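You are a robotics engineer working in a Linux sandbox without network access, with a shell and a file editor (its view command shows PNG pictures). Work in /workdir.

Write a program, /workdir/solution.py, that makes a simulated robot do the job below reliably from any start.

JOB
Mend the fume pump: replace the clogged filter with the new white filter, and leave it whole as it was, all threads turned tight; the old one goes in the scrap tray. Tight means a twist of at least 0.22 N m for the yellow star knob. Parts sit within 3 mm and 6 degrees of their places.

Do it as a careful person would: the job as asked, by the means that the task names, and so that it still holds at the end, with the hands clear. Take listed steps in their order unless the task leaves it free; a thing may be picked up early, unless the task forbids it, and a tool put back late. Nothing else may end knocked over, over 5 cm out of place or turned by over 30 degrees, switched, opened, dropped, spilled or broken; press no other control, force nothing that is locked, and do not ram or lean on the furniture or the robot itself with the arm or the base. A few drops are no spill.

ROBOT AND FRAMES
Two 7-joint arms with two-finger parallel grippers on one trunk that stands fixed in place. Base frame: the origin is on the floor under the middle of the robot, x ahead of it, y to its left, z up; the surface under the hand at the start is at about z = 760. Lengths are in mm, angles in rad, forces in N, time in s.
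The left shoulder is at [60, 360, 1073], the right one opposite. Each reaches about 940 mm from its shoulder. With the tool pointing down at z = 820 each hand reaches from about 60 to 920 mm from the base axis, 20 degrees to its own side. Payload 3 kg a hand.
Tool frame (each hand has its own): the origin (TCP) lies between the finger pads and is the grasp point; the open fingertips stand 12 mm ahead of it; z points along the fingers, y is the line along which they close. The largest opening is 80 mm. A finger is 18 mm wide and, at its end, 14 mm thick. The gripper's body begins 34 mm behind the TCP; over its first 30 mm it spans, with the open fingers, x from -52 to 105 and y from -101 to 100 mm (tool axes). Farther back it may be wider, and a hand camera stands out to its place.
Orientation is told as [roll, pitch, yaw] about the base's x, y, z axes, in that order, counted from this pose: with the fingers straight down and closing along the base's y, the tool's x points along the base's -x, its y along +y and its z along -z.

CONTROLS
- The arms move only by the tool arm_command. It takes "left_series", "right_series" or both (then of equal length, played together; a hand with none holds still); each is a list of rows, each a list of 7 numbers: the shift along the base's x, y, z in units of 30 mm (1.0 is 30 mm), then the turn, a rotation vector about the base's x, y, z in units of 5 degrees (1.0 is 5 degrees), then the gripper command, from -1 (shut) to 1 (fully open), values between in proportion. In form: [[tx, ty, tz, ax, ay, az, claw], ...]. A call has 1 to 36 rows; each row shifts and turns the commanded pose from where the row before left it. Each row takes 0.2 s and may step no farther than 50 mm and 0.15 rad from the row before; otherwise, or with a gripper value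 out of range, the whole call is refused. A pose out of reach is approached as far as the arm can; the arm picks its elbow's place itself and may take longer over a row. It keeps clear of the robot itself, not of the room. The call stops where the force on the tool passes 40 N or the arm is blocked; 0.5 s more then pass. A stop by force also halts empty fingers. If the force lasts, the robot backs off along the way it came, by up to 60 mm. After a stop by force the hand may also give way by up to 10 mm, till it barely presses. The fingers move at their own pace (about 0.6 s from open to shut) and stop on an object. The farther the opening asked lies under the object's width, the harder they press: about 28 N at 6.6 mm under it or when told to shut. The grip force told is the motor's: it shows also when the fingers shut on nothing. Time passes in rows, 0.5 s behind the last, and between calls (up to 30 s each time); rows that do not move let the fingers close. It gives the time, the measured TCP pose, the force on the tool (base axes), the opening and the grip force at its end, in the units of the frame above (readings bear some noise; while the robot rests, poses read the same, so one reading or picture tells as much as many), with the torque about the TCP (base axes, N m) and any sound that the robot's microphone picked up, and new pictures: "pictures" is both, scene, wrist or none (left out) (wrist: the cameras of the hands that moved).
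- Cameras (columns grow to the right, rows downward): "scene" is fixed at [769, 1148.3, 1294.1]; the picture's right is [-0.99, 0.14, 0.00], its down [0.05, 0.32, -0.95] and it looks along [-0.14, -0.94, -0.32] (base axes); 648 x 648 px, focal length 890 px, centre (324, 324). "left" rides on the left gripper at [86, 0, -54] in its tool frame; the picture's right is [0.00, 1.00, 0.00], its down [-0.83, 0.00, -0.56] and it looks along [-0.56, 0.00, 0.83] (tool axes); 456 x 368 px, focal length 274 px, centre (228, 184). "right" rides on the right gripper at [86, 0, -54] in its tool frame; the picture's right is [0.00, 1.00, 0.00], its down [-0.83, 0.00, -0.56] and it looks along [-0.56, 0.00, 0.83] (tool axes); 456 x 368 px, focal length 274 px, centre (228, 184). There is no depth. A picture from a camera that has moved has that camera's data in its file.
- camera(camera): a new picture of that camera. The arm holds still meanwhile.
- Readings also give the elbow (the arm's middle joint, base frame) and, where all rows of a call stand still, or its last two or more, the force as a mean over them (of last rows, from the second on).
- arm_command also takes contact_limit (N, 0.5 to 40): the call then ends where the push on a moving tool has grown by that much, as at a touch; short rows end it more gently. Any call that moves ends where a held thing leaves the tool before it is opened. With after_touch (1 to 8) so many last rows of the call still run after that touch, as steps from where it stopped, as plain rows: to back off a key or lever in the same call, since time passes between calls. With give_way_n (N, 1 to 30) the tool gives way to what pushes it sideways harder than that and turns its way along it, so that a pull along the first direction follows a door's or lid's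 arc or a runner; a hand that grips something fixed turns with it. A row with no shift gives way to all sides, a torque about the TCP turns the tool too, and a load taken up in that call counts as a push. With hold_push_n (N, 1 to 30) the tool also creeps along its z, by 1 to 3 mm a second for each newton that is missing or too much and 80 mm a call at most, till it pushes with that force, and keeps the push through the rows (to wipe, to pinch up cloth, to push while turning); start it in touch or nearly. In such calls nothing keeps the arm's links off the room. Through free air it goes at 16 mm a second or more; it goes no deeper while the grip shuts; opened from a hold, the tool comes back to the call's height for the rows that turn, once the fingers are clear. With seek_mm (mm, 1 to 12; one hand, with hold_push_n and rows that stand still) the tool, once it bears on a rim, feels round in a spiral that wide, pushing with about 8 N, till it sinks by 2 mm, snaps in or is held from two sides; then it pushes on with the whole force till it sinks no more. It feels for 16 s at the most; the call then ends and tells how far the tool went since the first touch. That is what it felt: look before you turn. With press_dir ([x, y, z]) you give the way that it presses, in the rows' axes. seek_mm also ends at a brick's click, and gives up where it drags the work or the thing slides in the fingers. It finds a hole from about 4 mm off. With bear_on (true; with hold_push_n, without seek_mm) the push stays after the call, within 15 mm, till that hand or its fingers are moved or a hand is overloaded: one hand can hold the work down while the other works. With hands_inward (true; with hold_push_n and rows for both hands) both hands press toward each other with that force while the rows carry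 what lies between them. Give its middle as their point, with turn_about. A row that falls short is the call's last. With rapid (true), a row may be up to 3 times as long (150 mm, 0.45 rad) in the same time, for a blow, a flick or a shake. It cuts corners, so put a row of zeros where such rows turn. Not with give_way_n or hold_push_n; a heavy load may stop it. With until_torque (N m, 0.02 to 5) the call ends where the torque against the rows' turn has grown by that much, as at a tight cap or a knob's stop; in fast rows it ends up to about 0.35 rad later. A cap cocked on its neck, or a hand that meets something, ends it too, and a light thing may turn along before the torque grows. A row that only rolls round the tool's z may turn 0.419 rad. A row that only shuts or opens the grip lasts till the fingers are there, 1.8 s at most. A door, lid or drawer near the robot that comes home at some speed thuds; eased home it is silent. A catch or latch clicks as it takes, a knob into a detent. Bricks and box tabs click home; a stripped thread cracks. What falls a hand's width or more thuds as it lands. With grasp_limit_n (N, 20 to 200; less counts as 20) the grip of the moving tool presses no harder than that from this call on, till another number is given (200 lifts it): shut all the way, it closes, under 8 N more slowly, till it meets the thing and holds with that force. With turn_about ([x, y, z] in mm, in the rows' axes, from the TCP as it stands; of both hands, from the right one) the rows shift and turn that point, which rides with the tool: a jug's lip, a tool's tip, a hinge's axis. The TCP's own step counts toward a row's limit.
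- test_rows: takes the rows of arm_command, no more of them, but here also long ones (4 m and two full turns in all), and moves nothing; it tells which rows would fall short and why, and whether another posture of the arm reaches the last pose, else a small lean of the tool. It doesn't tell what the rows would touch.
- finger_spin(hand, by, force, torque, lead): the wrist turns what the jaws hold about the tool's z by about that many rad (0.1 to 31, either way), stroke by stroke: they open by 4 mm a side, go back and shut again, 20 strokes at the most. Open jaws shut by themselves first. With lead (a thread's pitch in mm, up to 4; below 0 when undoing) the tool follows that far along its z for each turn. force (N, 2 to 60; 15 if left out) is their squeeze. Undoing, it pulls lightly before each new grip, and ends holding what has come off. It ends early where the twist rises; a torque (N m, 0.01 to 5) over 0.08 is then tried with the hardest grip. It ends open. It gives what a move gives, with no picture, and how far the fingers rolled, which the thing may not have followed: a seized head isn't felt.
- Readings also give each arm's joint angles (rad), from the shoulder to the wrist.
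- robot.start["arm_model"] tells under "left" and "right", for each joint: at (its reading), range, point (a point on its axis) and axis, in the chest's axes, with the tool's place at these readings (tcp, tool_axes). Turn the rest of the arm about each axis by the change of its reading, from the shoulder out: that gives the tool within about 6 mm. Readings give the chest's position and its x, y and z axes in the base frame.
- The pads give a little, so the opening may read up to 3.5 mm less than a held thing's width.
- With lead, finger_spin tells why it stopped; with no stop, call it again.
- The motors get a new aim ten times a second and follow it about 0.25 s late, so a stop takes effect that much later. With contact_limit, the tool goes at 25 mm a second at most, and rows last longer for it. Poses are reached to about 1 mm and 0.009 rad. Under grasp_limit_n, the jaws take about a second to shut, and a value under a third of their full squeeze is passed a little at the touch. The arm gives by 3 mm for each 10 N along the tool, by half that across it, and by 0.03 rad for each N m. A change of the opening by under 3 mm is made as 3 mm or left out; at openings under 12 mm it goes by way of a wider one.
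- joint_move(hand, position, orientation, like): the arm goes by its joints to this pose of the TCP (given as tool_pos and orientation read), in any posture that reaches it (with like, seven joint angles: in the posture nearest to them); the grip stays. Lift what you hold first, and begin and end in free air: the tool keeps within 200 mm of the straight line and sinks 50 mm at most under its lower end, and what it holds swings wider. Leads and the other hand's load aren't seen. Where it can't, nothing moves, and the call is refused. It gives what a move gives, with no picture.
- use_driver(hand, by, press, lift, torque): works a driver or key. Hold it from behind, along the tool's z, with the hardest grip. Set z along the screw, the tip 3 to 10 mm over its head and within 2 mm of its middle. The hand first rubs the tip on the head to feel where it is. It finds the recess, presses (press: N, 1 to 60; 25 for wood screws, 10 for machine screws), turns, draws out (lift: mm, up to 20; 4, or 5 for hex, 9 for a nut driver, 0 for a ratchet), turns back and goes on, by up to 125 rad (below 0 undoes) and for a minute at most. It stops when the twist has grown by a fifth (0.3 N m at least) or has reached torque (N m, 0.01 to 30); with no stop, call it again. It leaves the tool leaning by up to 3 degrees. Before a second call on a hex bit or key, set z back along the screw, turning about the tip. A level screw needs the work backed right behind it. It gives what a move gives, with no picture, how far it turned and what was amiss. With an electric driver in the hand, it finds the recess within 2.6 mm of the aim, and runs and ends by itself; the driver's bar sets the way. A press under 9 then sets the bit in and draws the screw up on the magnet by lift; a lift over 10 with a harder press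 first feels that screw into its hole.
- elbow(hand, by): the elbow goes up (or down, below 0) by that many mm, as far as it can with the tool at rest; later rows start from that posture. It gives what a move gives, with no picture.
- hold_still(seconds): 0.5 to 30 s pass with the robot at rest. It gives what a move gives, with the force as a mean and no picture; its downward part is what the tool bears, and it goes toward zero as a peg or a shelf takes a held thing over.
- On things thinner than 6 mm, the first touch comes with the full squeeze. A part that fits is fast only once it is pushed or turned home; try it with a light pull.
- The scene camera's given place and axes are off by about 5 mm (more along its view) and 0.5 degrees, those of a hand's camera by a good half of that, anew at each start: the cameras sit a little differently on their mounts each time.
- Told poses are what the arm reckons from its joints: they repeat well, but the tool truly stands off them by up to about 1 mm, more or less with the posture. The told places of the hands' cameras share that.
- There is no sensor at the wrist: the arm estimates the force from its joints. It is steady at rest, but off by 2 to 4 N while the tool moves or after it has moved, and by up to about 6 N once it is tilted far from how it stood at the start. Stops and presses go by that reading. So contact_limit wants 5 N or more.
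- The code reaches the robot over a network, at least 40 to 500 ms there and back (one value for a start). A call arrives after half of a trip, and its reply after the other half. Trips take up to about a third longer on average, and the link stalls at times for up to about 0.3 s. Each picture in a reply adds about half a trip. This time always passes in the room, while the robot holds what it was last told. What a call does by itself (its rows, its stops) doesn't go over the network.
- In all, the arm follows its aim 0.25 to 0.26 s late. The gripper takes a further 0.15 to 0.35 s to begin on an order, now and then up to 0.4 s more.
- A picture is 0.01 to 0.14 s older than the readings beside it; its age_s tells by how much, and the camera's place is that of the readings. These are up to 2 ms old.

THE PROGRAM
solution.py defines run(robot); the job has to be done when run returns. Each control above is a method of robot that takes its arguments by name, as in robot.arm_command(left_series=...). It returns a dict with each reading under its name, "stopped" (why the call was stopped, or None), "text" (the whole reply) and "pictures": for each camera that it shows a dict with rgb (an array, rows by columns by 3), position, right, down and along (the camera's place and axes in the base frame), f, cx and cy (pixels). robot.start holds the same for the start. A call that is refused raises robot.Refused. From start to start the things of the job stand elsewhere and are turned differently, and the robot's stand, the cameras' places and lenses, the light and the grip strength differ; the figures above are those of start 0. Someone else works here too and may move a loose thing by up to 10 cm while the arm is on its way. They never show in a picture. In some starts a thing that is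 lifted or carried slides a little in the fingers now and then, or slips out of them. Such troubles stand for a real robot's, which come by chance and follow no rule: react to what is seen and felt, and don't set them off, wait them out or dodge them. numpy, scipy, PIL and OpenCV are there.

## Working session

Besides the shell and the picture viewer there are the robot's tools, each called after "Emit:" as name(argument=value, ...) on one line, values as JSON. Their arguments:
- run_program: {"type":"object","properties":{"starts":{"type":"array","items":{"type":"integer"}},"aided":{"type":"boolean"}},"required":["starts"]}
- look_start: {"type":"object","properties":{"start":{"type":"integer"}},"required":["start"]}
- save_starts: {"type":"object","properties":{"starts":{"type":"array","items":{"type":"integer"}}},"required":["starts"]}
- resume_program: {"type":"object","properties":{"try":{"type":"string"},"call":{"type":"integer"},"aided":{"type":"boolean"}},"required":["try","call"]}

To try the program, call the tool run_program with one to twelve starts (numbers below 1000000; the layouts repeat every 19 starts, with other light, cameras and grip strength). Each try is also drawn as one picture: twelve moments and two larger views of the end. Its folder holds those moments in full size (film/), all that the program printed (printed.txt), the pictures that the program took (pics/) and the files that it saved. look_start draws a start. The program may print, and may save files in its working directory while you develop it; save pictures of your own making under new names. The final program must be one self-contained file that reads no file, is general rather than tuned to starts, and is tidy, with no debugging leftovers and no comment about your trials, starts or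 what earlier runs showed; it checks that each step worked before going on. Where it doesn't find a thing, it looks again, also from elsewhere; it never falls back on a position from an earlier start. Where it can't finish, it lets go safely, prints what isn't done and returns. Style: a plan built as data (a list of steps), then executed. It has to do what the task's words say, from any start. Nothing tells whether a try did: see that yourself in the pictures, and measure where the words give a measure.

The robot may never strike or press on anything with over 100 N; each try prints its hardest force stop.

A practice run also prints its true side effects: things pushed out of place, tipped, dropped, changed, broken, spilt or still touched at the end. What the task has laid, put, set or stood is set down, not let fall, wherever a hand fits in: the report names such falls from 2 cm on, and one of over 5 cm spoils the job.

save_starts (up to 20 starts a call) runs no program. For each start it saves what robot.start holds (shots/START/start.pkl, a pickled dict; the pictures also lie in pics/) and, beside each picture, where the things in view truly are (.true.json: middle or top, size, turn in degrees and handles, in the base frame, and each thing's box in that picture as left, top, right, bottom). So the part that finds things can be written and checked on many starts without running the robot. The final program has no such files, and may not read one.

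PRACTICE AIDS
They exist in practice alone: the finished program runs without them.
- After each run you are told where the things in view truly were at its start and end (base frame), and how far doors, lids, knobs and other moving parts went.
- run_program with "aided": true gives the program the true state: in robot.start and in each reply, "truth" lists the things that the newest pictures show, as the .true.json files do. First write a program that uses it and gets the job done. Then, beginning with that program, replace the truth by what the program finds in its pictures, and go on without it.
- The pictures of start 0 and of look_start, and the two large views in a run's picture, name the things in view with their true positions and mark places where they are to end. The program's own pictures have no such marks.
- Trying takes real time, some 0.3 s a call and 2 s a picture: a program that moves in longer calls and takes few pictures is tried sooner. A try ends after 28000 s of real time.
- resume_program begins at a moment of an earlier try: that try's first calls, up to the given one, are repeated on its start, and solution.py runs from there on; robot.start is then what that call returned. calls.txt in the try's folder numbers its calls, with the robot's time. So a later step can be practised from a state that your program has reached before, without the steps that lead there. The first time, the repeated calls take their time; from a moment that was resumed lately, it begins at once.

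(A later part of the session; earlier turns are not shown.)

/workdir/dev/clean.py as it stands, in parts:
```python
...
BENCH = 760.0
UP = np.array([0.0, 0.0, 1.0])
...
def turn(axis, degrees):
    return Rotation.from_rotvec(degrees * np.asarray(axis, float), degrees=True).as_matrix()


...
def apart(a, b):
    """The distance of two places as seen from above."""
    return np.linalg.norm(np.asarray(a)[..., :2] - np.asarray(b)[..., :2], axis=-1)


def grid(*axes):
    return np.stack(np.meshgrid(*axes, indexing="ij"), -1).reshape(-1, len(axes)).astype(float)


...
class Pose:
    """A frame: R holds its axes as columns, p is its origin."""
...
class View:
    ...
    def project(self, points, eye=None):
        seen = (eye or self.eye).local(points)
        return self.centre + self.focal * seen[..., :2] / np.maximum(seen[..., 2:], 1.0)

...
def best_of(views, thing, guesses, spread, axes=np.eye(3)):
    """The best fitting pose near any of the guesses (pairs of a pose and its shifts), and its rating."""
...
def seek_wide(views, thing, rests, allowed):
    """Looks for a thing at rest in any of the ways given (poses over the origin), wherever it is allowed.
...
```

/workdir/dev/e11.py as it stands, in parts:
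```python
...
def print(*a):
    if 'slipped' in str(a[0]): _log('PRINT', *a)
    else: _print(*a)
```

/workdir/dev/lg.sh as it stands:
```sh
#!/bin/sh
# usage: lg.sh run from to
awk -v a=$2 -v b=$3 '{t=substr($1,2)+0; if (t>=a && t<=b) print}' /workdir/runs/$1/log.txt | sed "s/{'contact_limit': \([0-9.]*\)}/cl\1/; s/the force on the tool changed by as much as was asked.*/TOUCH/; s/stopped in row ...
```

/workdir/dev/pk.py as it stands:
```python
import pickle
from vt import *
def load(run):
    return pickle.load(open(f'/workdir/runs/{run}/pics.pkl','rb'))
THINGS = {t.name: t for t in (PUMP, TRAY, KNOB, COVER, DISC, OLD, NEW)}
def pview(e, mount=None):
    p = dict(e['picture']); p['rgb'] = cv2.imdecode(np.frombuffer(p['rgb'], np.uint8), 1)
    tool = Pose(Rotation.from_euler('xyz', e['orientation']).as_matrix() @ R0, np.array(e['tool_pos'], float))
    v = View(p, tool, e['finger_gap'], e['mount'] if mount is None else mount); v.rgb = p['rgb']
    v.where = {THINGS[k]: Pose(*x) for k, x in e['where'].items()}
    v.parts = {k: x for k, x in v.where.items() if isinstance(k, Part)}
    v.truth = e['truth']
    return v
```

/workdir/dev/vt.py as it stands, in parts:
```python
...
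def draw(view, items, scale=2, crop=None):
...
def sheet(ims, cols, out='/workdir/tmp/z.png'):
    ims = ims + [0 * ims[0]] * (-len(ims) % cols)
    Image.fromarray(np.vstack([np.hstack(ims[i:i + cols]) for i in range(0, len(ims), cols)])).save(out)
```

Emit:
run_program(starts=[220,221,222,223,224,225,226,227], aided=true)

```text
start 220: the program ran to its end; ended at 769 s after 347 calls; force stops 0; side effects: none; picture: runs/021_start220/film.png
truly, at the start (base frame, mm): white filter middle [641.0, -216.0, 782.0], turned -8.0 degrees; clamp disc middle [635.0, -80.0, 877.0], turned -90.0 degrees; clear cover middle [635.0, -80.0, 861.0], turned -90.0 degrees; yellow star knob middle [635.0, -80.0, 912.0], turned -90.0 degrees; clogged filter middle [635.0, -80.0, 848.0], turned -90.0 degrees; scrap tray top [665.0, 165.0, 762.0], turned -90.0 degrees; scrap tray middle [665.0, 165.0, 770.0], turned -90.0 degrees; fume pump middle [635.0, -43.0, 836.0], turned -90.0 degrees; hex key middle [765.0, -240.0, 762.0], turned -85.0 degrees; cross screwdriver middle [775.0, 160.0, 772.0], turned -87.0 degrees; parts scale tare button middle [784.0, 305.0, 779.0], slid to -0.0 (shut 0.0, open 2.0); marker pen middle [765.0, -400.0, 769.0], turned -94.0 degrees; cooling tray middle [850.0, -180.0, 768.0], turned -90.0 degrees; pasted lamp board middle [830.0, -380.0, 762.0], turned -98.0 degrees; pliers middle [842.0, 170.0, 768.0], turned -96.0 degrees
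truly, at the end (base frame, mm): white filter middle [636.0, -81.0, 848.0], turned 4.0 degrees; clamp disc middle [635.0, -81.0, 877.0], turned -77.0 degrees; clear cover middle [636.0, -80.0, 860.0], turned -87.0 degrees; yellow star knob middle [635.0, -81.0, 912.0], turned 67.0 degrees; clogged filter middle [663.0, 165.0, 784.0], turned -59.0 degrees; scrap tray top [665.0, 165.0, 762.0], turned -90.0 degrees
truly, parts that move: parts scale tare button slides from 0 (shut) to 2 (open) mm: -0 at the start, -0 to -0 on the way, -0 at the end; cell tester button slides from 0 (shut) to 7 (open) mm: -0 at the start, -0 to -0 on the way, -0 at the end; reflow plate dial turns from 0 (shut) to 120 (open) degrees: 0 at the start, 0 to 0 on the way, 0 at the end; cell tester contact slides from 0 (shut) to 7 (open) mm: -0 at the start, -0 to -0 on the way, -0 at the end
  [170] found yellow star knob 0 [ -39. -268.   11.] 0 tilt 0
  [250] found clamp disc 0 [  60. -251.    7.] 0 tilt 0
  [267] found clamp disc 0 [  39. -188.    7.] 0 tilt 0
  [352] found clogged filter 0 [-53. 164.  22.] 0 tilt 0
  [458] found clamp disc 0 [  56. -247.    7.] 0 tilt 0
  [515] found clear cover 0 [   3. -152.   40.] 0 tilt 0
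  [585] found yellow star knob 0 [ -37. -266.   11.] 0 tilt 0
[769] The pump is mended.

start 221: the program ran to its end; ended at 1414 s after 321 calls; force stops 0; side effects: none; picture: runs/021_start221/film.png
truly, at the start (base frame, mm): white filter middle [774.0, -229.0, 782.0], turned 152.0 degrees; clamp disc middle [735.0, -80.0, 877.0], turned -90.0 degrees; clear cover middle [735.0, -80.0, 861.0], turned -90.0 degrees; yellow star knob middle [735.0, -80.0, 912.0], turned -90.0 degrees; clogged filter middle [735.0, -80.0, 848.0], turned -90.0 degrees; scrap tray top [765.0, 165.0, 762.0], turned -90.0 degrees; scrap tray middle [765.0, 165.0, 770.0], turned -90.0 degrees
truly, at the end (base frame, mm): white filter middle [705.0, -104.0, 846.0], turned 125.0 degrees; clamp disc middle [785.0, -340.0, 767.0], turned -81.0 degrees; clear cover middle [753.0, -497.0, 800.0], turned -124.0 degrees; yellow star knob middle [688.0, -337.0, 771.0], turned -9.0 degrees; clogged filter middle [764.0, 165.0, 784.0], turned -70.0 degrees; scrap tray top [765.0, 165.0, 762.0], turned -90.0 degrees
truly, parts that move: cell tester button slides from 0 (shut) to 7 (open) mm: -0 at the start, -0 to -0 on the way, -0 at the end; parts scale tare button slides from 0 (shut) to 2 (open) mm: -0 at the start, -0 to -0 on the way, -0 at the end; reflow plate dial turns from 0 (shut) to 120 (open) degrees: 0 at the start, 0 to 0 on the way, 0 at the end; cell tester contact slides from 0 (shut) to 7 (open) mm: -0 at the start, -0 to -0 on the way, -0 at the end
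  [167] found yellow star knob 0 [ -32. -171.   11.] 0 tilt 0
  [191] found yellow star knob 54 [ -27. -247.   13.]  tilt 50
  [248] found clear cover 0 [  16. -286.   40.] 0 tilt 0
  [312] found clamp disc 0 [ 149. -113.    7.] 0 tilt 0
[621] Trouble with the step 'fit the new filter': the white filter is nowhere to be seen.
[857] Trouble with the step 'fit the new filter': the white filter is nowhere to be seen.
[1128] Trouble with the step 'fit the new filter': the white filter is nowhere to be seen.
[1393] Trouble with the step 'fit the new filter': the white filter is nowhere to be seen.
[1414] Not done: fit the new filter; put the clamp disc back; put the cover back; screw the knob on tight.

start 222: the program ran to its end; ended at 510 s after 226 calls; force stops 0; side effects: none; picture: runs/021_start222/film.png
truly, at the start (base frame, mm): white filter middle [798.0, -163.0, 782.0], turned 11.0 degrees; clamp disc middle [735.0, 20.0, 877.0], turned -90.0 degrees; clear cover middle [735.0, 20.0, 861.0], turned -90.0 degrees; yellow star knob middle [735.0, 20.0, 912.0], turned -90.0 degrees; clogged filter middle [735.0, 20.0, 848.0], turned -90.0 degrees; scrap tray top [765.0, 265.0, 762.0], turned -90.0 degrees
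truly, at the end (base frame, mm): white filter middle [735.0, 19.0, 848.0], turned 14.0 degrees; clamp disc middle [690.0, 98.0, 823.0], turned 69.0 degrees; clear cover middle [741.0, -375.0, 800.0], turned -120.0 degrees; yellow star knob middle [668.0, -216.0, 771.0], turned -103.0 degrees; clogged filter middle [764.0, 266.0, 784.0], turned -143.0 degrees; scrap tray top [765.0, 265.0, 762.0], turned -90.0 degrees
truly, parts that move: cell tester button slides from 0 (shut) to 7 (open) mm: -0 at the start, -0 to -0 on the way, -0 at the end; parts scale tare button slides from 0 (shut) to 2 (open) mm: -0 at the start, -0 to -0 on the way, -0 at the end; reflow plate dial turns from 0 (shut) to 120 (open) degrees: 0 at the start, 0 to 0 on the way, 0 at the end; cell tester contact slides from 0 (shut) to 7 (open) mm: -0 at the start, -0 to -0 on the way, -0 at the end
  [182] found clear cover 0 [ -0.  -0. 100.] 0 tilt 0
  [256] found clamp disc 180 [  17. -260.    7.] tilt 180
  [363] found clogged filter 4 [-70. 241.  23.] 0 tilt 4
unwind right
  [496] found clamp disc 0 [-45.  79.  62.] 0 tilt 0
[496] Trouble with the step 'put the clamp disc back': no hand can take the clamp disc as it lies.
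[502] Trouble with the step 'put the clamp disc back': no hand can take the clamp disc as it lies.
[504] Trouble with the step 'put the clamp disc back': no hand can take the clamp disc as it lies.
[507] Trouble with the step 'put the clamp disc back': no hand can take the clamp disc as it lies.
[510] Not done: put the clamp disc back; put the cover back; screw the knob on tight.

start 223: the program ran to its end; ended at 1217 s after 300 calls; force stops 0; side effects: none; picture: runs/021_start223/film.png
truly, at the start (base frame, mm): white filter middle [632.0, -142.0, 782.0], turned 171.0 degrees; clamp disc middle [685.0, -30.0, 877.0], turned -90.0 degrees; clear cover middle [685.0, -30.0, 861.0], turned -90.0 degrees; yellow star knob middle [685.0, -30.0, 912.0], turned -90.0 degrees; clogged filter middle [685.0, -30.0, 848.0], turned -90.0 degrees; scrap tray top [715.0, 215.0, 762.0], turned -90.0 degrees; hex key middle [815.0, -190.0, 762.0], turned -85.0 degrees; marker pen middle [815.0, -350.0, 769.0], turned -94.0 degrees; scrap tray middle [715.0, 215.0, 770.0], turned -90.0 degrees; fume pump middle [685.0, 7.0, 836.0], turned -90.0 degrees; pasted lamp board middle [880.0, -330.0, 762.0], turned -98.0 degrees
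truly, at the end (base frame, mm): white filter middle [632.0, -142.0, 782.0], turned 171.0 degrees; clamp disc middle [640.0, -160.0, 811.0], turned -82.0 degrees; clear cover middle [635.0, -441.0, 800.0], turned -124.0 degrees; yellow star knob middle [685.0, -276.0, 771.0], turned -112.0 degrees; clogged filter middle [685.0, -31.0, 848.0], turned -90.0 degrees; scrap tray top [715.0, 215.0, 762.0], turned -90.0 degrees
truly, parts that move: cell tester button slides from 0 (shut) to 7 (open) mm: -0 at the start, -0 to -0 on the way, -0 at the end; parts scale tare button slides from 0 (shut) to 2 (open) mm: -0 at the start, -0 to -0 on the way, -0 at the end; reflow plate dial turns from 0 (shut) to 120 (open) degrees: 0 at the start, 0 to 0 on the way, 0 at the end; cell tester contact slides from 0 (shut) to 7 (open) mm: -0 at the start, -0 to -0 on the way, -0 at the end
  [183] found yellow star knob 0 [  -3. -245.   11.] 0 tilt 0
  [199] found yellow star knob 0 [ -57. -264.   11.] 0 tilt 0
  [254] found clear cover 0 [ -0.   0. 100.] 0 tilt 0
  [301] found clear cover 0 [ -1.   0. 100.] 0 tilt 0
[566] Trouble with the step 'set the clamp disc aside': the clamp disc is nowhere to be seen.
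[800] Trouble with the step 'set the clamp disc aside': the clamp disc is nowhere to be seen.
[996] Trouble with the step 'set the clamp disc aside': the clamp disc is nowhere to be seen.
[1203] Trouble with the step 'set the clamp disc aside': the clamp disc is nowhere to be seen.
[1217] Not done: set the clamp disc aside; put the clogged filter in the scrap tray; fit the new filter; put the clamp disc back; put the cover back; screw the knob on tight.

start 224: the program ran to its end; ended at 304 s after 140 calls; force stops 1, the hardest at 44 N; side effects: none; picture: runs/021_start224/film.png
truly, at the start (base frame, mm): white filter middle [694.0, -210.0, 782.0], turned 64.0 degrees; clamp disc middle [735.0, -80.0, 877.0], turned -90.0 degrees; clear cover middle [735.0, -80.0, 861.0], turned -90.0 degrees; yellow star knob middle [735.0, -80.0, 912.0], turned -90.0 degrees; clogged filter middle [735.0, -80.0, 848.0], turned -90.0 degrees; scrap tray top [765.0, 165.0, 762.0], turned -90.0 degrees; scrap tray middle [765.0, 165.0, 770.0], turned -90.0 degrees
truly, at the end (base frame, mm): white filter middle [646.0, -304.0, 782.0], turned 41.0 degrees; clamp disc middle [653.0, -311.0, 811.0], turned -151.0 degrees; clear cover middle [686.0, -494.0, 800.0], turned -125.0 degrees; yellow star knob middle [751.0, -334.0, 771.0], turned -118.0 degrees; clogged filter middle [735.0, -80.0, 848.0], turned -90.0 degrees; scrap tray top [765.0, 165.0, 762.0], turned -90.0 degrees
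truly, parts that move: cell tester button slides from 0 (shut) to 7 (open) mm: -0 at the start, -0 to -0 on the way, -0 at the end; parts scale tare button slides from 0 (shut) to 2 (open) mm: -0 at the start, -0 to -0 on the way, -0 at the end; reflow plate dial turns from 0 (shut) to 120 (open) degrees: 0 at the start, 0 to 0 on the way, 0 at the end
  [208] found clamp disc 0 [ -13. -105.    7.] 0 tilt 0
  [224] found white filter 0 [ -43. -145.   22.] 0 tilt 0
[278] Trouble with the step 'set the clamp disc aside': the right hand did not get through.
[285] Trouble with the step 'set the clamp disc aside': the right hand did not get through.
[292] Trouble with the step 'set the clamp disc aside': the right hand did not get through.
[294] Trouble with the step 'put down what is held': the right hand did not get through.
[297] Trouble with the step 'put down what is held': the right hand did not get through.
[304] Not done: set the clamp disc aside; put the clogged filter in the scrap tray; fit the new filter; put the clamp disc back; put the cover back; screw the knob on tight.

start 225: the program ran to its end; ended at 206 s after 91 calls; force stops 0; side effects: none; picture: runs/021_start225/film.png
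truly, at the start (base frame, mm): white filter middle [658.0, -195.0, 782.0], turned 65.0 degrees; clamp disc middle [635.0, -30.0, 877.0], turned -90.0 degrees; clear cover middle [635.0, -30.0, 861.0], turned -90.0 degrees; yellow star knob middle [635.0, -30.0, 912.0], turned -90.0 degrees; clogged filter middle [635.0, -30.0, 848.0], turned -90.0 degrees; scrap tray top [665.0, 215.0, 762.0], turned -90.0 degrees; scrap tray middle [665.0, 215.0, 770.0], turned -90.0 degrees; fume pump middle [635.0, 7.0, 836.0], turned -90.0 degrees; cross screwdriver middle [775.0, 210.0, 772.0], turned -87.0 degrees; parts scale tare button middle [784.0, 355.0, 779.0], slid to -0.0 (shut 0.0, open 2.0); pliers middle [842.0, 220.0, 768.0], turned -96.0 degrees; hex key middle [765.0, -190.0, 762.0], turned -85.0 degrees; nut middle [797.0, 81.0, 765.0], turned -90.0 degrees; nut middle [802.0, 66.0, 765.0], turned -70.0 degrees; nut middle [793.0, 53.0, 765.0], turned -50.0 degrees
truly, at the end (base frame, mm): white filter middle [580.0, -310.0, 782.0], turned 54.0 degrees; clamp disc middle [636.0, -31.0, 877.0], turned -90.0 degrees; clear cover middle [636.0, -30.0, 861.0], turned -90.0 degrees; yellow star knob middle [615.0, -143.0, 771.0], turned 2.0 degrees; clogged filter middle [636.0, -31.0, 848.0], turned -90.0 degrees; scrap tray top [665.0, 215.0, 762.0], turned -90.0 degrees
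truly, parts that move: parts scale tare button slides from 0 (shut) to 2 (open) mm: -0 at the start, -0 to -0 on the way, -0 at the end; cell tester button slides from 0 (shut) to 7 (open) mm: -0 at the start, -0 to -0 on the way, -0 at the end; reflow plate dial turns from 0 (shut) to 120 (open) degrees: 0 at the start, 0 to 0 on the way, 0 at the end; cell tester contact slides from 0 (shut) to 7 (open) mm: -0 at the start, -0 to -0 on the way, -0 at the end
  [169] found yellow star knob 0 [ -20. -111.   11.] 0 tilt 0
[196] Trouble with the step 'set the knob aside': no hand can take the yellow star knob as it lies.
[200] Trouble with the step 'set the knob aside': no hand can take the yellow star knob as it lies.
[202] Trouble with the step 'set the knob aside': no hand can take the yellow star knob as it lies.
[203] Trouble with the step 'set the knob aside': no hand can take the yellow star knob as it lies.
[206] Not done: set the knob aside; set the cover aside; set the clamp disc aside; put the clogged filter in the scrap tray; fit the new filter; put the clamp disc back; put the cover back; screw the knob on tight.

start 226: the program ran to its end; ended at 899 s after 374 calls; force stops 0; side effects: none; picture: runs/021_start226/film.png
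truly, at the start (base frame, mm): white filter middle [732.0, -111.0, 782.0], turned -152.0 degrees; clamp disc middle [685.0, 20.0, 877.0], turned -90.0 degrees; clear cover middle [685.0, 20.0, 861.0], turned -90.0 degrees; yellow star knob middle [685.0, 20.0, 912.0], turned -90.0 degrees; clogged filter middle [685.0, 20.0, 848.0], turned -90.0 degrees; scrap tray top [715.0, 265.0, 762.0], turned -90.0 degrees; marker pen middle [815.0, -300.0, 769.0], turned -94.0 degrees; hex key middle [815.0, -140.0, 762.0], turned -85.0 degrees; scrap tray middle [715.0, 265.0, 770.0], turned -90.0 degrees; fume pump middle [685.0, 57.0, 836.0], turned -90.0 degrees; pasted lamp board middle [880.0, -280.0, 762.0], turned -98.0 degrees
truly, at the end (base frame, mm): white filter middle [686.0, 19.0, 848.0], turned 168.0 degrees; clamp disc middle [685.0, 19.0, 877.0], turned -81.0 degrees; clear cover middle [686.0, 19.0, 860.0], turned -139.0 degrees; yellow star knob middle [685.0, 19.0, 912.0], turned 91.0 degrees; clogged filter middle [712.0, 265.0, 784.0], turned -67.0 degrees; scrap tray top [715.0, 265.0, 762.0], turned -90.0 degrees
truly, parts that move: cell tester button slides from 0 (shut) to 7 (open) mm: -0 at the start, -0 to -0 on the way, -0 at the end; parts scale tare button slides from 0 (shut) to 2 (open) mm: -0 at the start, -0 to -0 on the way, -0 at the end; reflow plate dial turns from 0 (shut) to 120 (open) degrees: 0 at the start, 0 to 0 on the way, 0 at the end; cell tester contact slides from 0 (shut) to 7 (open) mm: -0 at the start, -0 to -0 on the way, -0 at the end; top drawer unit drawer slides from 0 (shut) to 455 (open) mm: 0 at the start, 0 to 0 on the way, 0 at the end
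  [285] found yellow star knob 179 [ -70. -429.   11.] tilt 180
unwind right
  [448] found clogged filter 0 [-76. 287.  22.] 0 tilt 0
  [524] found white filter 0 [-30. -88.  22.] 0 tilt 0
  [605] found clear cover 0 [ -54. -409.   40.] 0 tilt 0
  [636] found clear cover 89 [  -9. -363.   36.]  tilt 90
  [729] found yellow star knob 0 [ -48. -236.   11.] 0 tilt 0
[899] The pump is mended.

start 227: the program ran to its end; ended at 1368 s after 237 calls; force stops 0; side effects: none; picture: runs/021_start227/film.png
truly, at the start (base frame, mm): white filter middle [657.0, -217.0, 782.0], turned 6.0 degrees; clamp disc middle [735.0, 20.0, 877.0], turned -90.0 degrees; clear cover middle [735.0, 20.0, 861.0], turned -90.0 degrees; yellow star knob middle [735.0, 20.0, 912.0], turned -90.0 degrees; clogged filter middle [735.0, 20.0, 848.0], turned -90.0 degrees; scrap tray top [765.0, 265.0, 762.0], turned -90.0 degrees; scrap tray middle [765.0, 265.0, 770.0], turned -90.0 degrees; fume pump middle [735.0, 57.0, 836.0], turned -90.0 degrees
truly, at the end (base frame, mm): white filter middle [657.0, -217.0, 782.0], turned 6.0 degrees; clamp disc middle [736.0, 20.0, 877.0], turned -89.0 degrees; clear cover middle [734.0, 6.0, 879.0], turned -94.0 degrees; yellow star knob middle [751.0, -313.0, 771.0], turned -56.0 degrees; clogged filter middle [735.0, 21.0, 848.0], turned -90.0 degrees; scrap tray top [765.0, 265.0, 762.0], turned -90.0 degrees
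truly, parts that move: cell tester button slides from 0 (shut) to 7 (open) mm: -0 at the start, -0 to -0 on the way, -0 at the end; parts scale tare button slides from 0 (shut) to 2 (open) mm: -0 at the start, -0 to -0 on the way, -0 at the end; reflow plate dial turns from 0 (shut) to 120 (open) degrees: 0 at the start, 0 to 0 on the way, 0 at the end; cell tester contact slides from 0 (shut) to 7 (open) mm: -0 at the start, -0 to -0 on the way, -0 at the end
  [180] found yellow star knob 0 [  10. -261.   11.] 0 tilt 0
[504] Trouble with the step 'set the cover aside': the clear cover is nowhere to be seen.
[808] Trouble with the step 'set the cover aside': the clear cover is nowhere to be seen.
[1078] Trouble with the step 'set the cover aside': the clear cover is nowhere to be seen.
unwind right
[1352] Trouble with the step 'set the cover aside': the clear cover is nowhere to be seen.
[1368] Not done: set the cover aside; set the clamp disc aside; put the clogged filter in the scrap tray; fit the new filter; put the clamp disc back; put the cover back; screw the knob on tight.
```

```bash
cd /workdir/dev; export OMP_NUM_THREADS=1; for r in 221 223 227; do echo == $r; grep -n -A8 "DROP" ../runs/021_start$r/log.txt | tail -9 | grep -E "DROP|pic|seek" | cut -c1-200;  grep -E "DROP|pic|seek_fallen" ../runs/021_start$r/log.txt | tac | sed '/DROP/q' | tac | head -4 | cut -c1-190; done; ./lg.sh 021_start224 195 295 200 | sed 's/F \[[^]]*\] T [^ ]*//; s/J \[[^]]*\]//'
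```

```text
== 221
258:[416.7 #189] DROP white filter [704.6 -89.3 979.5]
[416.7 #189] DROP white filter [704.6 -89.3 979.5]
[425.6 #196]   pic 40 right [642.5, -75.4, 1030.4] gap 80.0
[429.9 #198]   pic 41 right [703.0, -152.8, 1029.9] gap 80.0
[429.9 #198] seek_fallen white filter [ 699.6 -106.8  839.6] head 1 tilt 4.8 r=0.45 (26.8s) TRUE [705.0, -104.0, 846.0] yaw 125.0 tilt 22
== 223
187:[369.4 #140] DROP clamp disc [ 642.6 -147.7  948.8]
[369.4 #140] DROP clamp disc [ 642.6 -147.7  948.8]
[379.5 #147]   pic 27 right [580.4, -131.6, 1030.1] gap 79.4
[384.4 #149]   pic 28 right [636.6, -211.5, 1030.2] gap 79.4
[384.4 #149] seek_fallen clamp disc [ 686.9 -258.6  765.3] head 4 tilt 2.7 r=0.46 (15.0s) TRUE [640.0, -160.0, 811.0] yaw -82.0 tilt 0
== 227
119:[224.2 #91] DROP clear cover [ 731.6  -12.8 1012.8]
[224.2 #91] DROP clear cover [ 731.6  -12.8 1012.8]
[233.2 #98]   pic 14 right [668.9, -4.6, 1029.8] gap 80.0
[237.9 #100]   pic 15 right [734.3, -76.1, 1030.3] gap 80.0
[237.9 #100] seek_fallen clear cover [745.4  35.5 803.8] head -179 tilt 148.4 r=0.44 (53.4s) TRUE [734.0, 6.0, 879.0] yaw -94.0 tilt 28
[195.8 #89] r 4 [712.9,-143.6,948.5] [ 0. 0. 22.7]  gap 27.9  e[ 0.2 -0.4 -0.1] 
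[195.8 #89] DROP clamp disc [ 712.9 -143.6 948.5]
[197.1 #90] r 1 [712.8,-143.5,948.6] [ 0. 0.1 22.7]  gap 31.0  e[-0.1 0.1 0.1] 
[198.0 #91] r 1 [712.7,-143.5,979.0] [ 0. 0. 22.7]  gap 31.0  e[-0.1 0.1 0.5] 
[199.1 #92] r 1 [712.8,-143.4,979.0] [ 0. 0. 22.7]  gap 0.0  e[0. 0.1 0.2] 
[199.1 #92] PRINT Trouble with the step 'set the clamp disc aside': the clamp disc has slipped out of the fingers.
[200.5 #93] r 1 [712.8,-143.4,979.0] [ 0. 0. 22.7]  gap 80.0  e[0. 0.1 0.1] 
[201.2 #94] r 1 [712.8,-143.4,979.0] [ 0. 0. 22.7]  gap 80.0  e[0. 0. 0.1] 
[201.2 #94] STEP set the clamp disc aside
[203.0 #95] r 6 [651.4,-125.2,1029.5] [ 0.1 -0.1 -17. ]  gap 80.0  e[-0.3 -0.1 -0.5] 
[203.7 #96] pic 14 right [651.6,-125.0,1029.6] gap 80.0
[207.2 #97] r 14 [704.7,-206.2,1030.3] [-0.4 0. 83.3]  gap 80.0  e[-0.7 0.6 0.3] 
[207.9 #98] pic 15 right [704.2,-206.5,1029.8] gap 80.0
[207.9 #98] seek_fallen clamp disc [ 721.5 -185.6 766.6] head -10 tilt 0.2 r=0.77 (2.9s) TRUE [722.0,-185.0,767.0] yaw -61.0 tilt 0
[215.5 #99] r 15 [692.7,-210.9,850.8] [ 0.3 -30. 13.1]  gap 77.0  e[-0.1 -0.2 -1.2] 
[216.3 #100] pic 16 right [692.6,-210.6,851.1] gap 77.0
[216.3 #100] seek_near white filter [ 690.5 -220.9 781.6] head -6 tilt 0.0 r=0.29 (0.1s) TRUE [692.0,-225.0,782.0] yaw 48.0 tilt 0
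[219.4 #101] r 11 [633.6,-186.5,1030.1] [ -0.3 -0.1 -21.9]  gap 77.0  e[0.1 0.5 0.1] 
[220.1 #102] pic 17 right [633.7,-186.6,1030.0] gap 77.0
[223.5 #103] r 14 [680.0,-273.6,1029.7] [ 0.4 0.1 78.4]  gap 77.0  e[ 0.1 -0.5 -0.3] 
[224.3 #104] pic 18 right [680.0,-273.4,1030.0] gap 77.0
[224.3 #104] seek_fallen white filter [ 691.6 -225.7 781. ] head -5 tilt 0.5 r=0.85 (16.5s) TRUE [692.0,-225.0,782.0] yaw 48.0 tilt 0
[244.5 #105] r 14 [691.5,-226.2,851.3] [ -0.3 -29.9 12.1]  gap 77.0  e[ 0.1 -0.3 -0.7] 
[245.3 #106] pic 19 right [690.6,-226.9,851.5] gap 77.0
[245.3 #106] seek_near white filter [ 691.3 -225.5 781.6] head -3 tilt 0.0 r=0.76 (0.1s) TRUE [692.0,-225.0,782.0] yaw 48.0 tilt 0
[246.4 #107] r 1 [691.3,-226.0,837.2] [ -0.3 -29.9 12.1]  gap 77.0  e[-0. -0.5 0.2] 
[248.6 #108] r 8 cl8 [690.7,-226.0,806.5] [ 0. -30.3 11.9]  gap 77.0  
[250.3 #109] r 1 [690.7,-226.1,806.6] [ 0. -30.2 11.9]  gap 50.7  e[-0.3 -0.2 -0.1] 
[253.7 #110] r 14 [646.1,-304.6,853.9] [ 0. -30. 5.4]  gap 50.7  e[0.7 0.3 0.3] 
[254.4 #111] pic 20 right [646.0,-305.0,853.6] gap 50.7
[254.4 #111] seek_held white filter [ 646.9 -305.1 828.7] head -10 tilt 0.5 r=0.73 (0.5s) TRUE [647.0,-305.0,829.0] yaw 42.0 tilt 0
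[256.5 #112] r 1 [644.8,-304.1,841.9] [ 0. -30.6 5.5]  gap 60.6  e[-0.2 0.6 0.3] 
[256.5 #112] DROP white filter [ 644.8 -304.1 841.9]
[257.7 #113] r 1 [644.8,-304.1,841.9] [ 0. -30.6 5.5]  gap 63.6  e[0. 0. 0.] 
[258.5 #114] r 1 [645.0,-305.2,871.7] [ 0. -30.6 5.4]  gap 63.6  e[ 0.2 -1.1 -0.2] 
[260.4 #115] r 1 [644.9,-304.7,871.9] [ 0. -30.6 5.5]  gap 0.0  e[ 0. -0.1 0.1] 
[260.4 #115] PRINT Trouble with the step 'set the clamp disc aside': the white filter has slipped out of the fingers.
[262.0 #116] r 1 [644.9,-304.7,871.9] [ 0. -30.6 5.5]  gap 79.6  e[ 0. -0. 0.1] 
[263.1 #117] r 3 [644.5,-305.2,951.9] [ 0. -30.6 5.4]  gap 79.6  e[-0.4 -0.5 -0.5] 
[263.1 #117] STEP set the clamp disc aside
[267.0 #118] r 16 [722.3,-184.3,821.7] [ 0.2 -15. 84.8]  gap 43.5  e[0.7 1.3 0.2] 
[267.8 #119] pic 21 right [722.0,-184.8,821.2] gap 43.5
[267.8 #119] seek_near clamp disc [ 722.1 -185.2 766.9] head -10 tilt 0.0 r=0.75 (0.0s) TRUE [722.0,-185.0,767.0] yaw -61.0 tilt 0
[268.6 #120] r 1 [722.2,-184.4,806.3] [ 0.2 -14.9 84.7]  gap 43.5  e[ 0.1 0.8 -0.2] 
[270.8 #121] r 8 cl8 [722.0,-185.2,776.7] [ 0.3 -14.9 84.7]  gap 43.5  
[272.4 #122] r 1 [722.0,-184.9,777.2] [ -0.4 -15. 84.9]  gap 18.6  e[-0.1 0.1 0.6] 
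[276.4 #123] r 17 [651.4,-310.1,825.2] [ -0.1 -15.1 45. ]  gap 18.6  e[ 0.1 -0.5 1. ] 
[277.2 #124] pic 22 right [651.1,-309.7,824.8] gap 18.6
[277.2 #124] seek_held clamp disc [ 650.9 -310.2 814.4] head -50 tilt 0.1 r=0.72 (0.4s) TRUE [652.0,-309.0,814.0] yaw -101.0 tilt 0
[278.5 #125] r 1 [652.6,-309.7,821.0] [ -0.2 -15.2 44.7]  gap 18.6  e[ 1.3 -0.4 8.8] 
[278.5 #125] PRINT Trouble with the step 'set the clamp disc aside': the right hand did not get through.
[278.5 #125] STEP set the clamp disc aside
[283.3 #126] r 21 [651.5,-309.5,820.8] [ 0.3 -15. -34.8]  gap 18.6  e[-0.2 0.5 -3.4] 
[284.0 #127] pic 23 right [651.5,-309.5,820.8] gap 18.6
[284.0 #127] seek_held clamp disc [ 651.8 -309.9 810.5] head -129 tilt 0.3 r=0.69 (0.6s) TRUE [652.0,-309.0,811.0] yaw 178.0 tilt 0
[285.4 #128] r 1 [651.7,-309.3,820.7] [ 0.2 -15.3 -35.3]  gap 18.6  e[0.9 0.1 8.5] 
[285.4 #128] PRINT Trouble with the step 'set the clamp disc aside': the right hand did not get through.
[285.4 #128] STEP set the clamp disc aside
[289.2 #129] r 16 [650.7,-310.1,820.7] [ -0.2 -14.7 4.5]  gap 18.4  e[ 0.1 -0.4 -3.5] 
[289.9 #130] pic 24 right [650.7,-310.1,820.7] gap 18.4
[289.9 #130] seek_held clamp disc [ 650.9 -310.3 810.4] head -90 tilt 0.2 r=0.66 (0.5s) TRUE [651.0,-310.0,811.0] yaw -144.0 tilt 0
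[291.5 #131] r 1 [652.2,-310.2,820.6] [ 0. -15. 4.4]  gap 18.4  e[ 1.2 -0.5 8.4] row1 the force on the tool passed its limit at 44 N (the reading stops so
[291.5 #131] PRINT Trouble with the step 'set the clamp disc aside': the right hand did not get through.
[292.4 #132] r 1 [650.4,-309.6,822.0] [ 0. -15. 4.9]  gap 18.2  e[-0.6 0.1 -2.2] stops so far: 1,the hardest at 44 N
[293.1 #133] pic 25 right [650.4,-309.4,823.0] gap 17.9
[293.1 #133] seek_held clamp disc [ 650.2 -309.8 812.2] head -90 tilt 0.3 r=0.71 (0.5s) TRUE [650.0,-309.0,813.0] yaw -150.0 tilt 2
[294.4 #134] r 1 [652.7,-309.5,820.8] [ 0.1 -14.8 4.9]  gap 17.9  e[ 1.3 -0.1 8.2] stops so far: 1,the hardest at 44 N
[294.4 #134] PRINT Trouble with the step 'put down what is held': the right hand did not get through.
```

```bash
cd /workdir/dev; export OMP_NUM_THREADS=1; cat > t26.py <<'E'
from pk import *
ims=[]
for run,name,pics in (('021_start221','white filter',(40,41)),('021_start223','clamp disc',(27,28)),('021_start227','clear cover',(14,15)),('016_start3','clogged filter',(34,35))):
    P=load(run); t=P[pics[1]]['truth'][name]; c=np.array(t['centre'],float)
    for k in pics:
        v=pview(P[k]); ims.append(draw(v,[],scale=2.2,crop=(v.project(c),170)))
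sheet(ims,4)
E
python3 t26.py; for r in 222 225; do grep -E "pic|seek_fallen" ../runs/021_start$r/log.txt | tail -4 | cut -c1-190; done
```

```text
[470.2 #205]   pic 40 right [643.9, 222.7, 821.7] gap 44.0
[492.2 #217]   pic 41 left [624.3, 92.7, 1030.2] gap 66.7
[496.4 #219]   pic 42 left [683.7, 171.3, 1030.4] gap 66.7
[496.4 #219] seek_fallen clamp disc [690.   98.  821.7] head -10 tilt 0.5 r=0.85 (2.8s) TRUE [690.0, 98.0, 823.0] yaw 69.0 tilt 0
[169.4 #72] seek_fallen yellow star knob [ 615.9 -141.8  769.1] head 3 tilt 2.3 r=0.85 (4.2s) TRUE [615.0, -143.0, 771.0] yaw 2.0 tilt 0
[178.8 #74]   pic 10 right [657.0, -195.3, 852.2] gap 76.9
[188.7 #79]   pic 11 right [581.1, -309.8, 853.3] gap 50.2
[196.5 #84]   pic 12 right [580.6, -310.6, 851.6] gap 67.1
```

View /workdir/tmp/z.png

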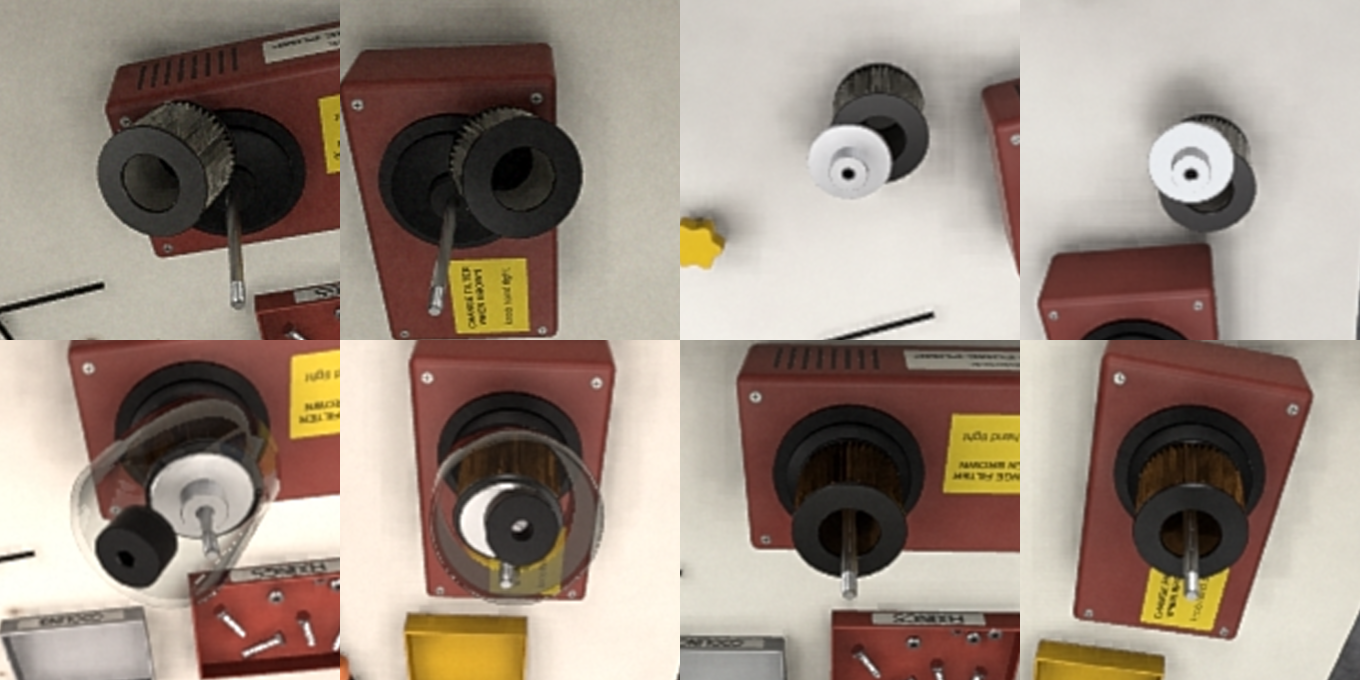

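```bash
cd /workdir/dev; export OMP_NUM_THREADS=1; cat > t27.py <<'E'
from pk import *
import sys
CASES=(('021_start221','white filter',(40,41),(704.6,-89.3)),('021_start223','clamp disc',(27,28),(642.6,-147.7)),('021_start227','clear cover',(14,15),(731.6,-12.8)),('016_start3','clogged filter',(34,35),(585,20)),('016_start3','white filter',(46,47),None),('016_start3','white filter',(48,49),None))
def tilted(tilts,step):
    return [turn(UP,h)@turn((1,0,0),t) for t in tilts for h in np.arange(0,360,step/max(np.sin(np.radians(t)),1e-3))]
def perched(views,part,place):
    Rs=tilted((0,20),20)
    rests=[Pose(R,(BENCH+z)*UP) for R in Rs for z in range(15,152,4)]
    t0=time.time(); pose,r=seek_wide(views,part,rests,lambda p:apart(p,place)<70); print('  coarse',len(rests),round(r,2),round(pose.tilt),pose.place(part.height/2*UP).round(1),round(time.time()-t0,1))
    top=0.9*part.height*UP
    for _ in range(2):
        steps=np.arange(-4,4.1,2)
        g=[(pose@Pose(R,top-R@top),grid(steps,steps,steps)) for R in tilted(range(0,36,5),5)]
        t0=time.time(); pose,r=best_of(views,part,g,(8,8,4,5,5,8)); print('  fine',len(g),round(r,2),round(pose.tilt),pose.place(part.height/2*UP).round(1),round(time.time()-t0,1))
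    return pose,r
ims=[]
for i,(run,name,pics,place) in enumerate(CASES):
    if len(sys.argv)>1 and str(i) not in sys.argv[1:]: continue
    P=load(run); part=THINGS[name]; vs=[pview(P[k]) for k in pics]; t=P[pics[1]]['truth'][name]; c=np.array(t['centre'],float)
    print(run,name,t['tilt'],c)
    pose,r=perched(vs,part,np.array(place if place else c[:2]+20))
    for v in vs: ims.append(draw(v,[(part,pose)],scale=2,crop=(v.project(c),130)))
sheet(ims,4)
E
python3 t27.py 0 1 2 3
```

```text
021_start221 white filter 22 [ 705. -104.  846.]
  coarse 280 0.59 18 [ 703.5 -104.7  844.4] 25.1
  fine 174 0.59 20 [ 703.5 -104.1  844.5] 4.6
  fine 174 0.58 19 [ 703.1 -104.3  844.6] 4.8
021_start223 clamp disc 0 [ 640. -160.  811.]
  coarse 280 0.82 2 [ 639.3 -160.   809.4] 34.5
  fine 174 0.82 2 [ 639.2 -160.   809.7] 2.0
  fine 174 0.82 2 [ 639.1 -160.1  809.8] 2.0
021_start227 clear cover 28 [734.   6. 879.]
  coarse 280 0.72 22 [732.3   3.9 876.4] 8.7
  fine 174 0.79 29 [730.4   7.7 878.3] 1.8
  fine 174 0.79 28 [731.5   7.4 878. ] 1.8
016_start3 clogged filter 0 [585.  20. 848.]
  coarse 280 0.6 0 [584.5  20.1 846.8] 15.9
  fine 174 0.6 1 [584.4  20.1 846.8] 3.7
  fine 174 0.6 1 [584.5  20.2 846.8] 3.4
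```

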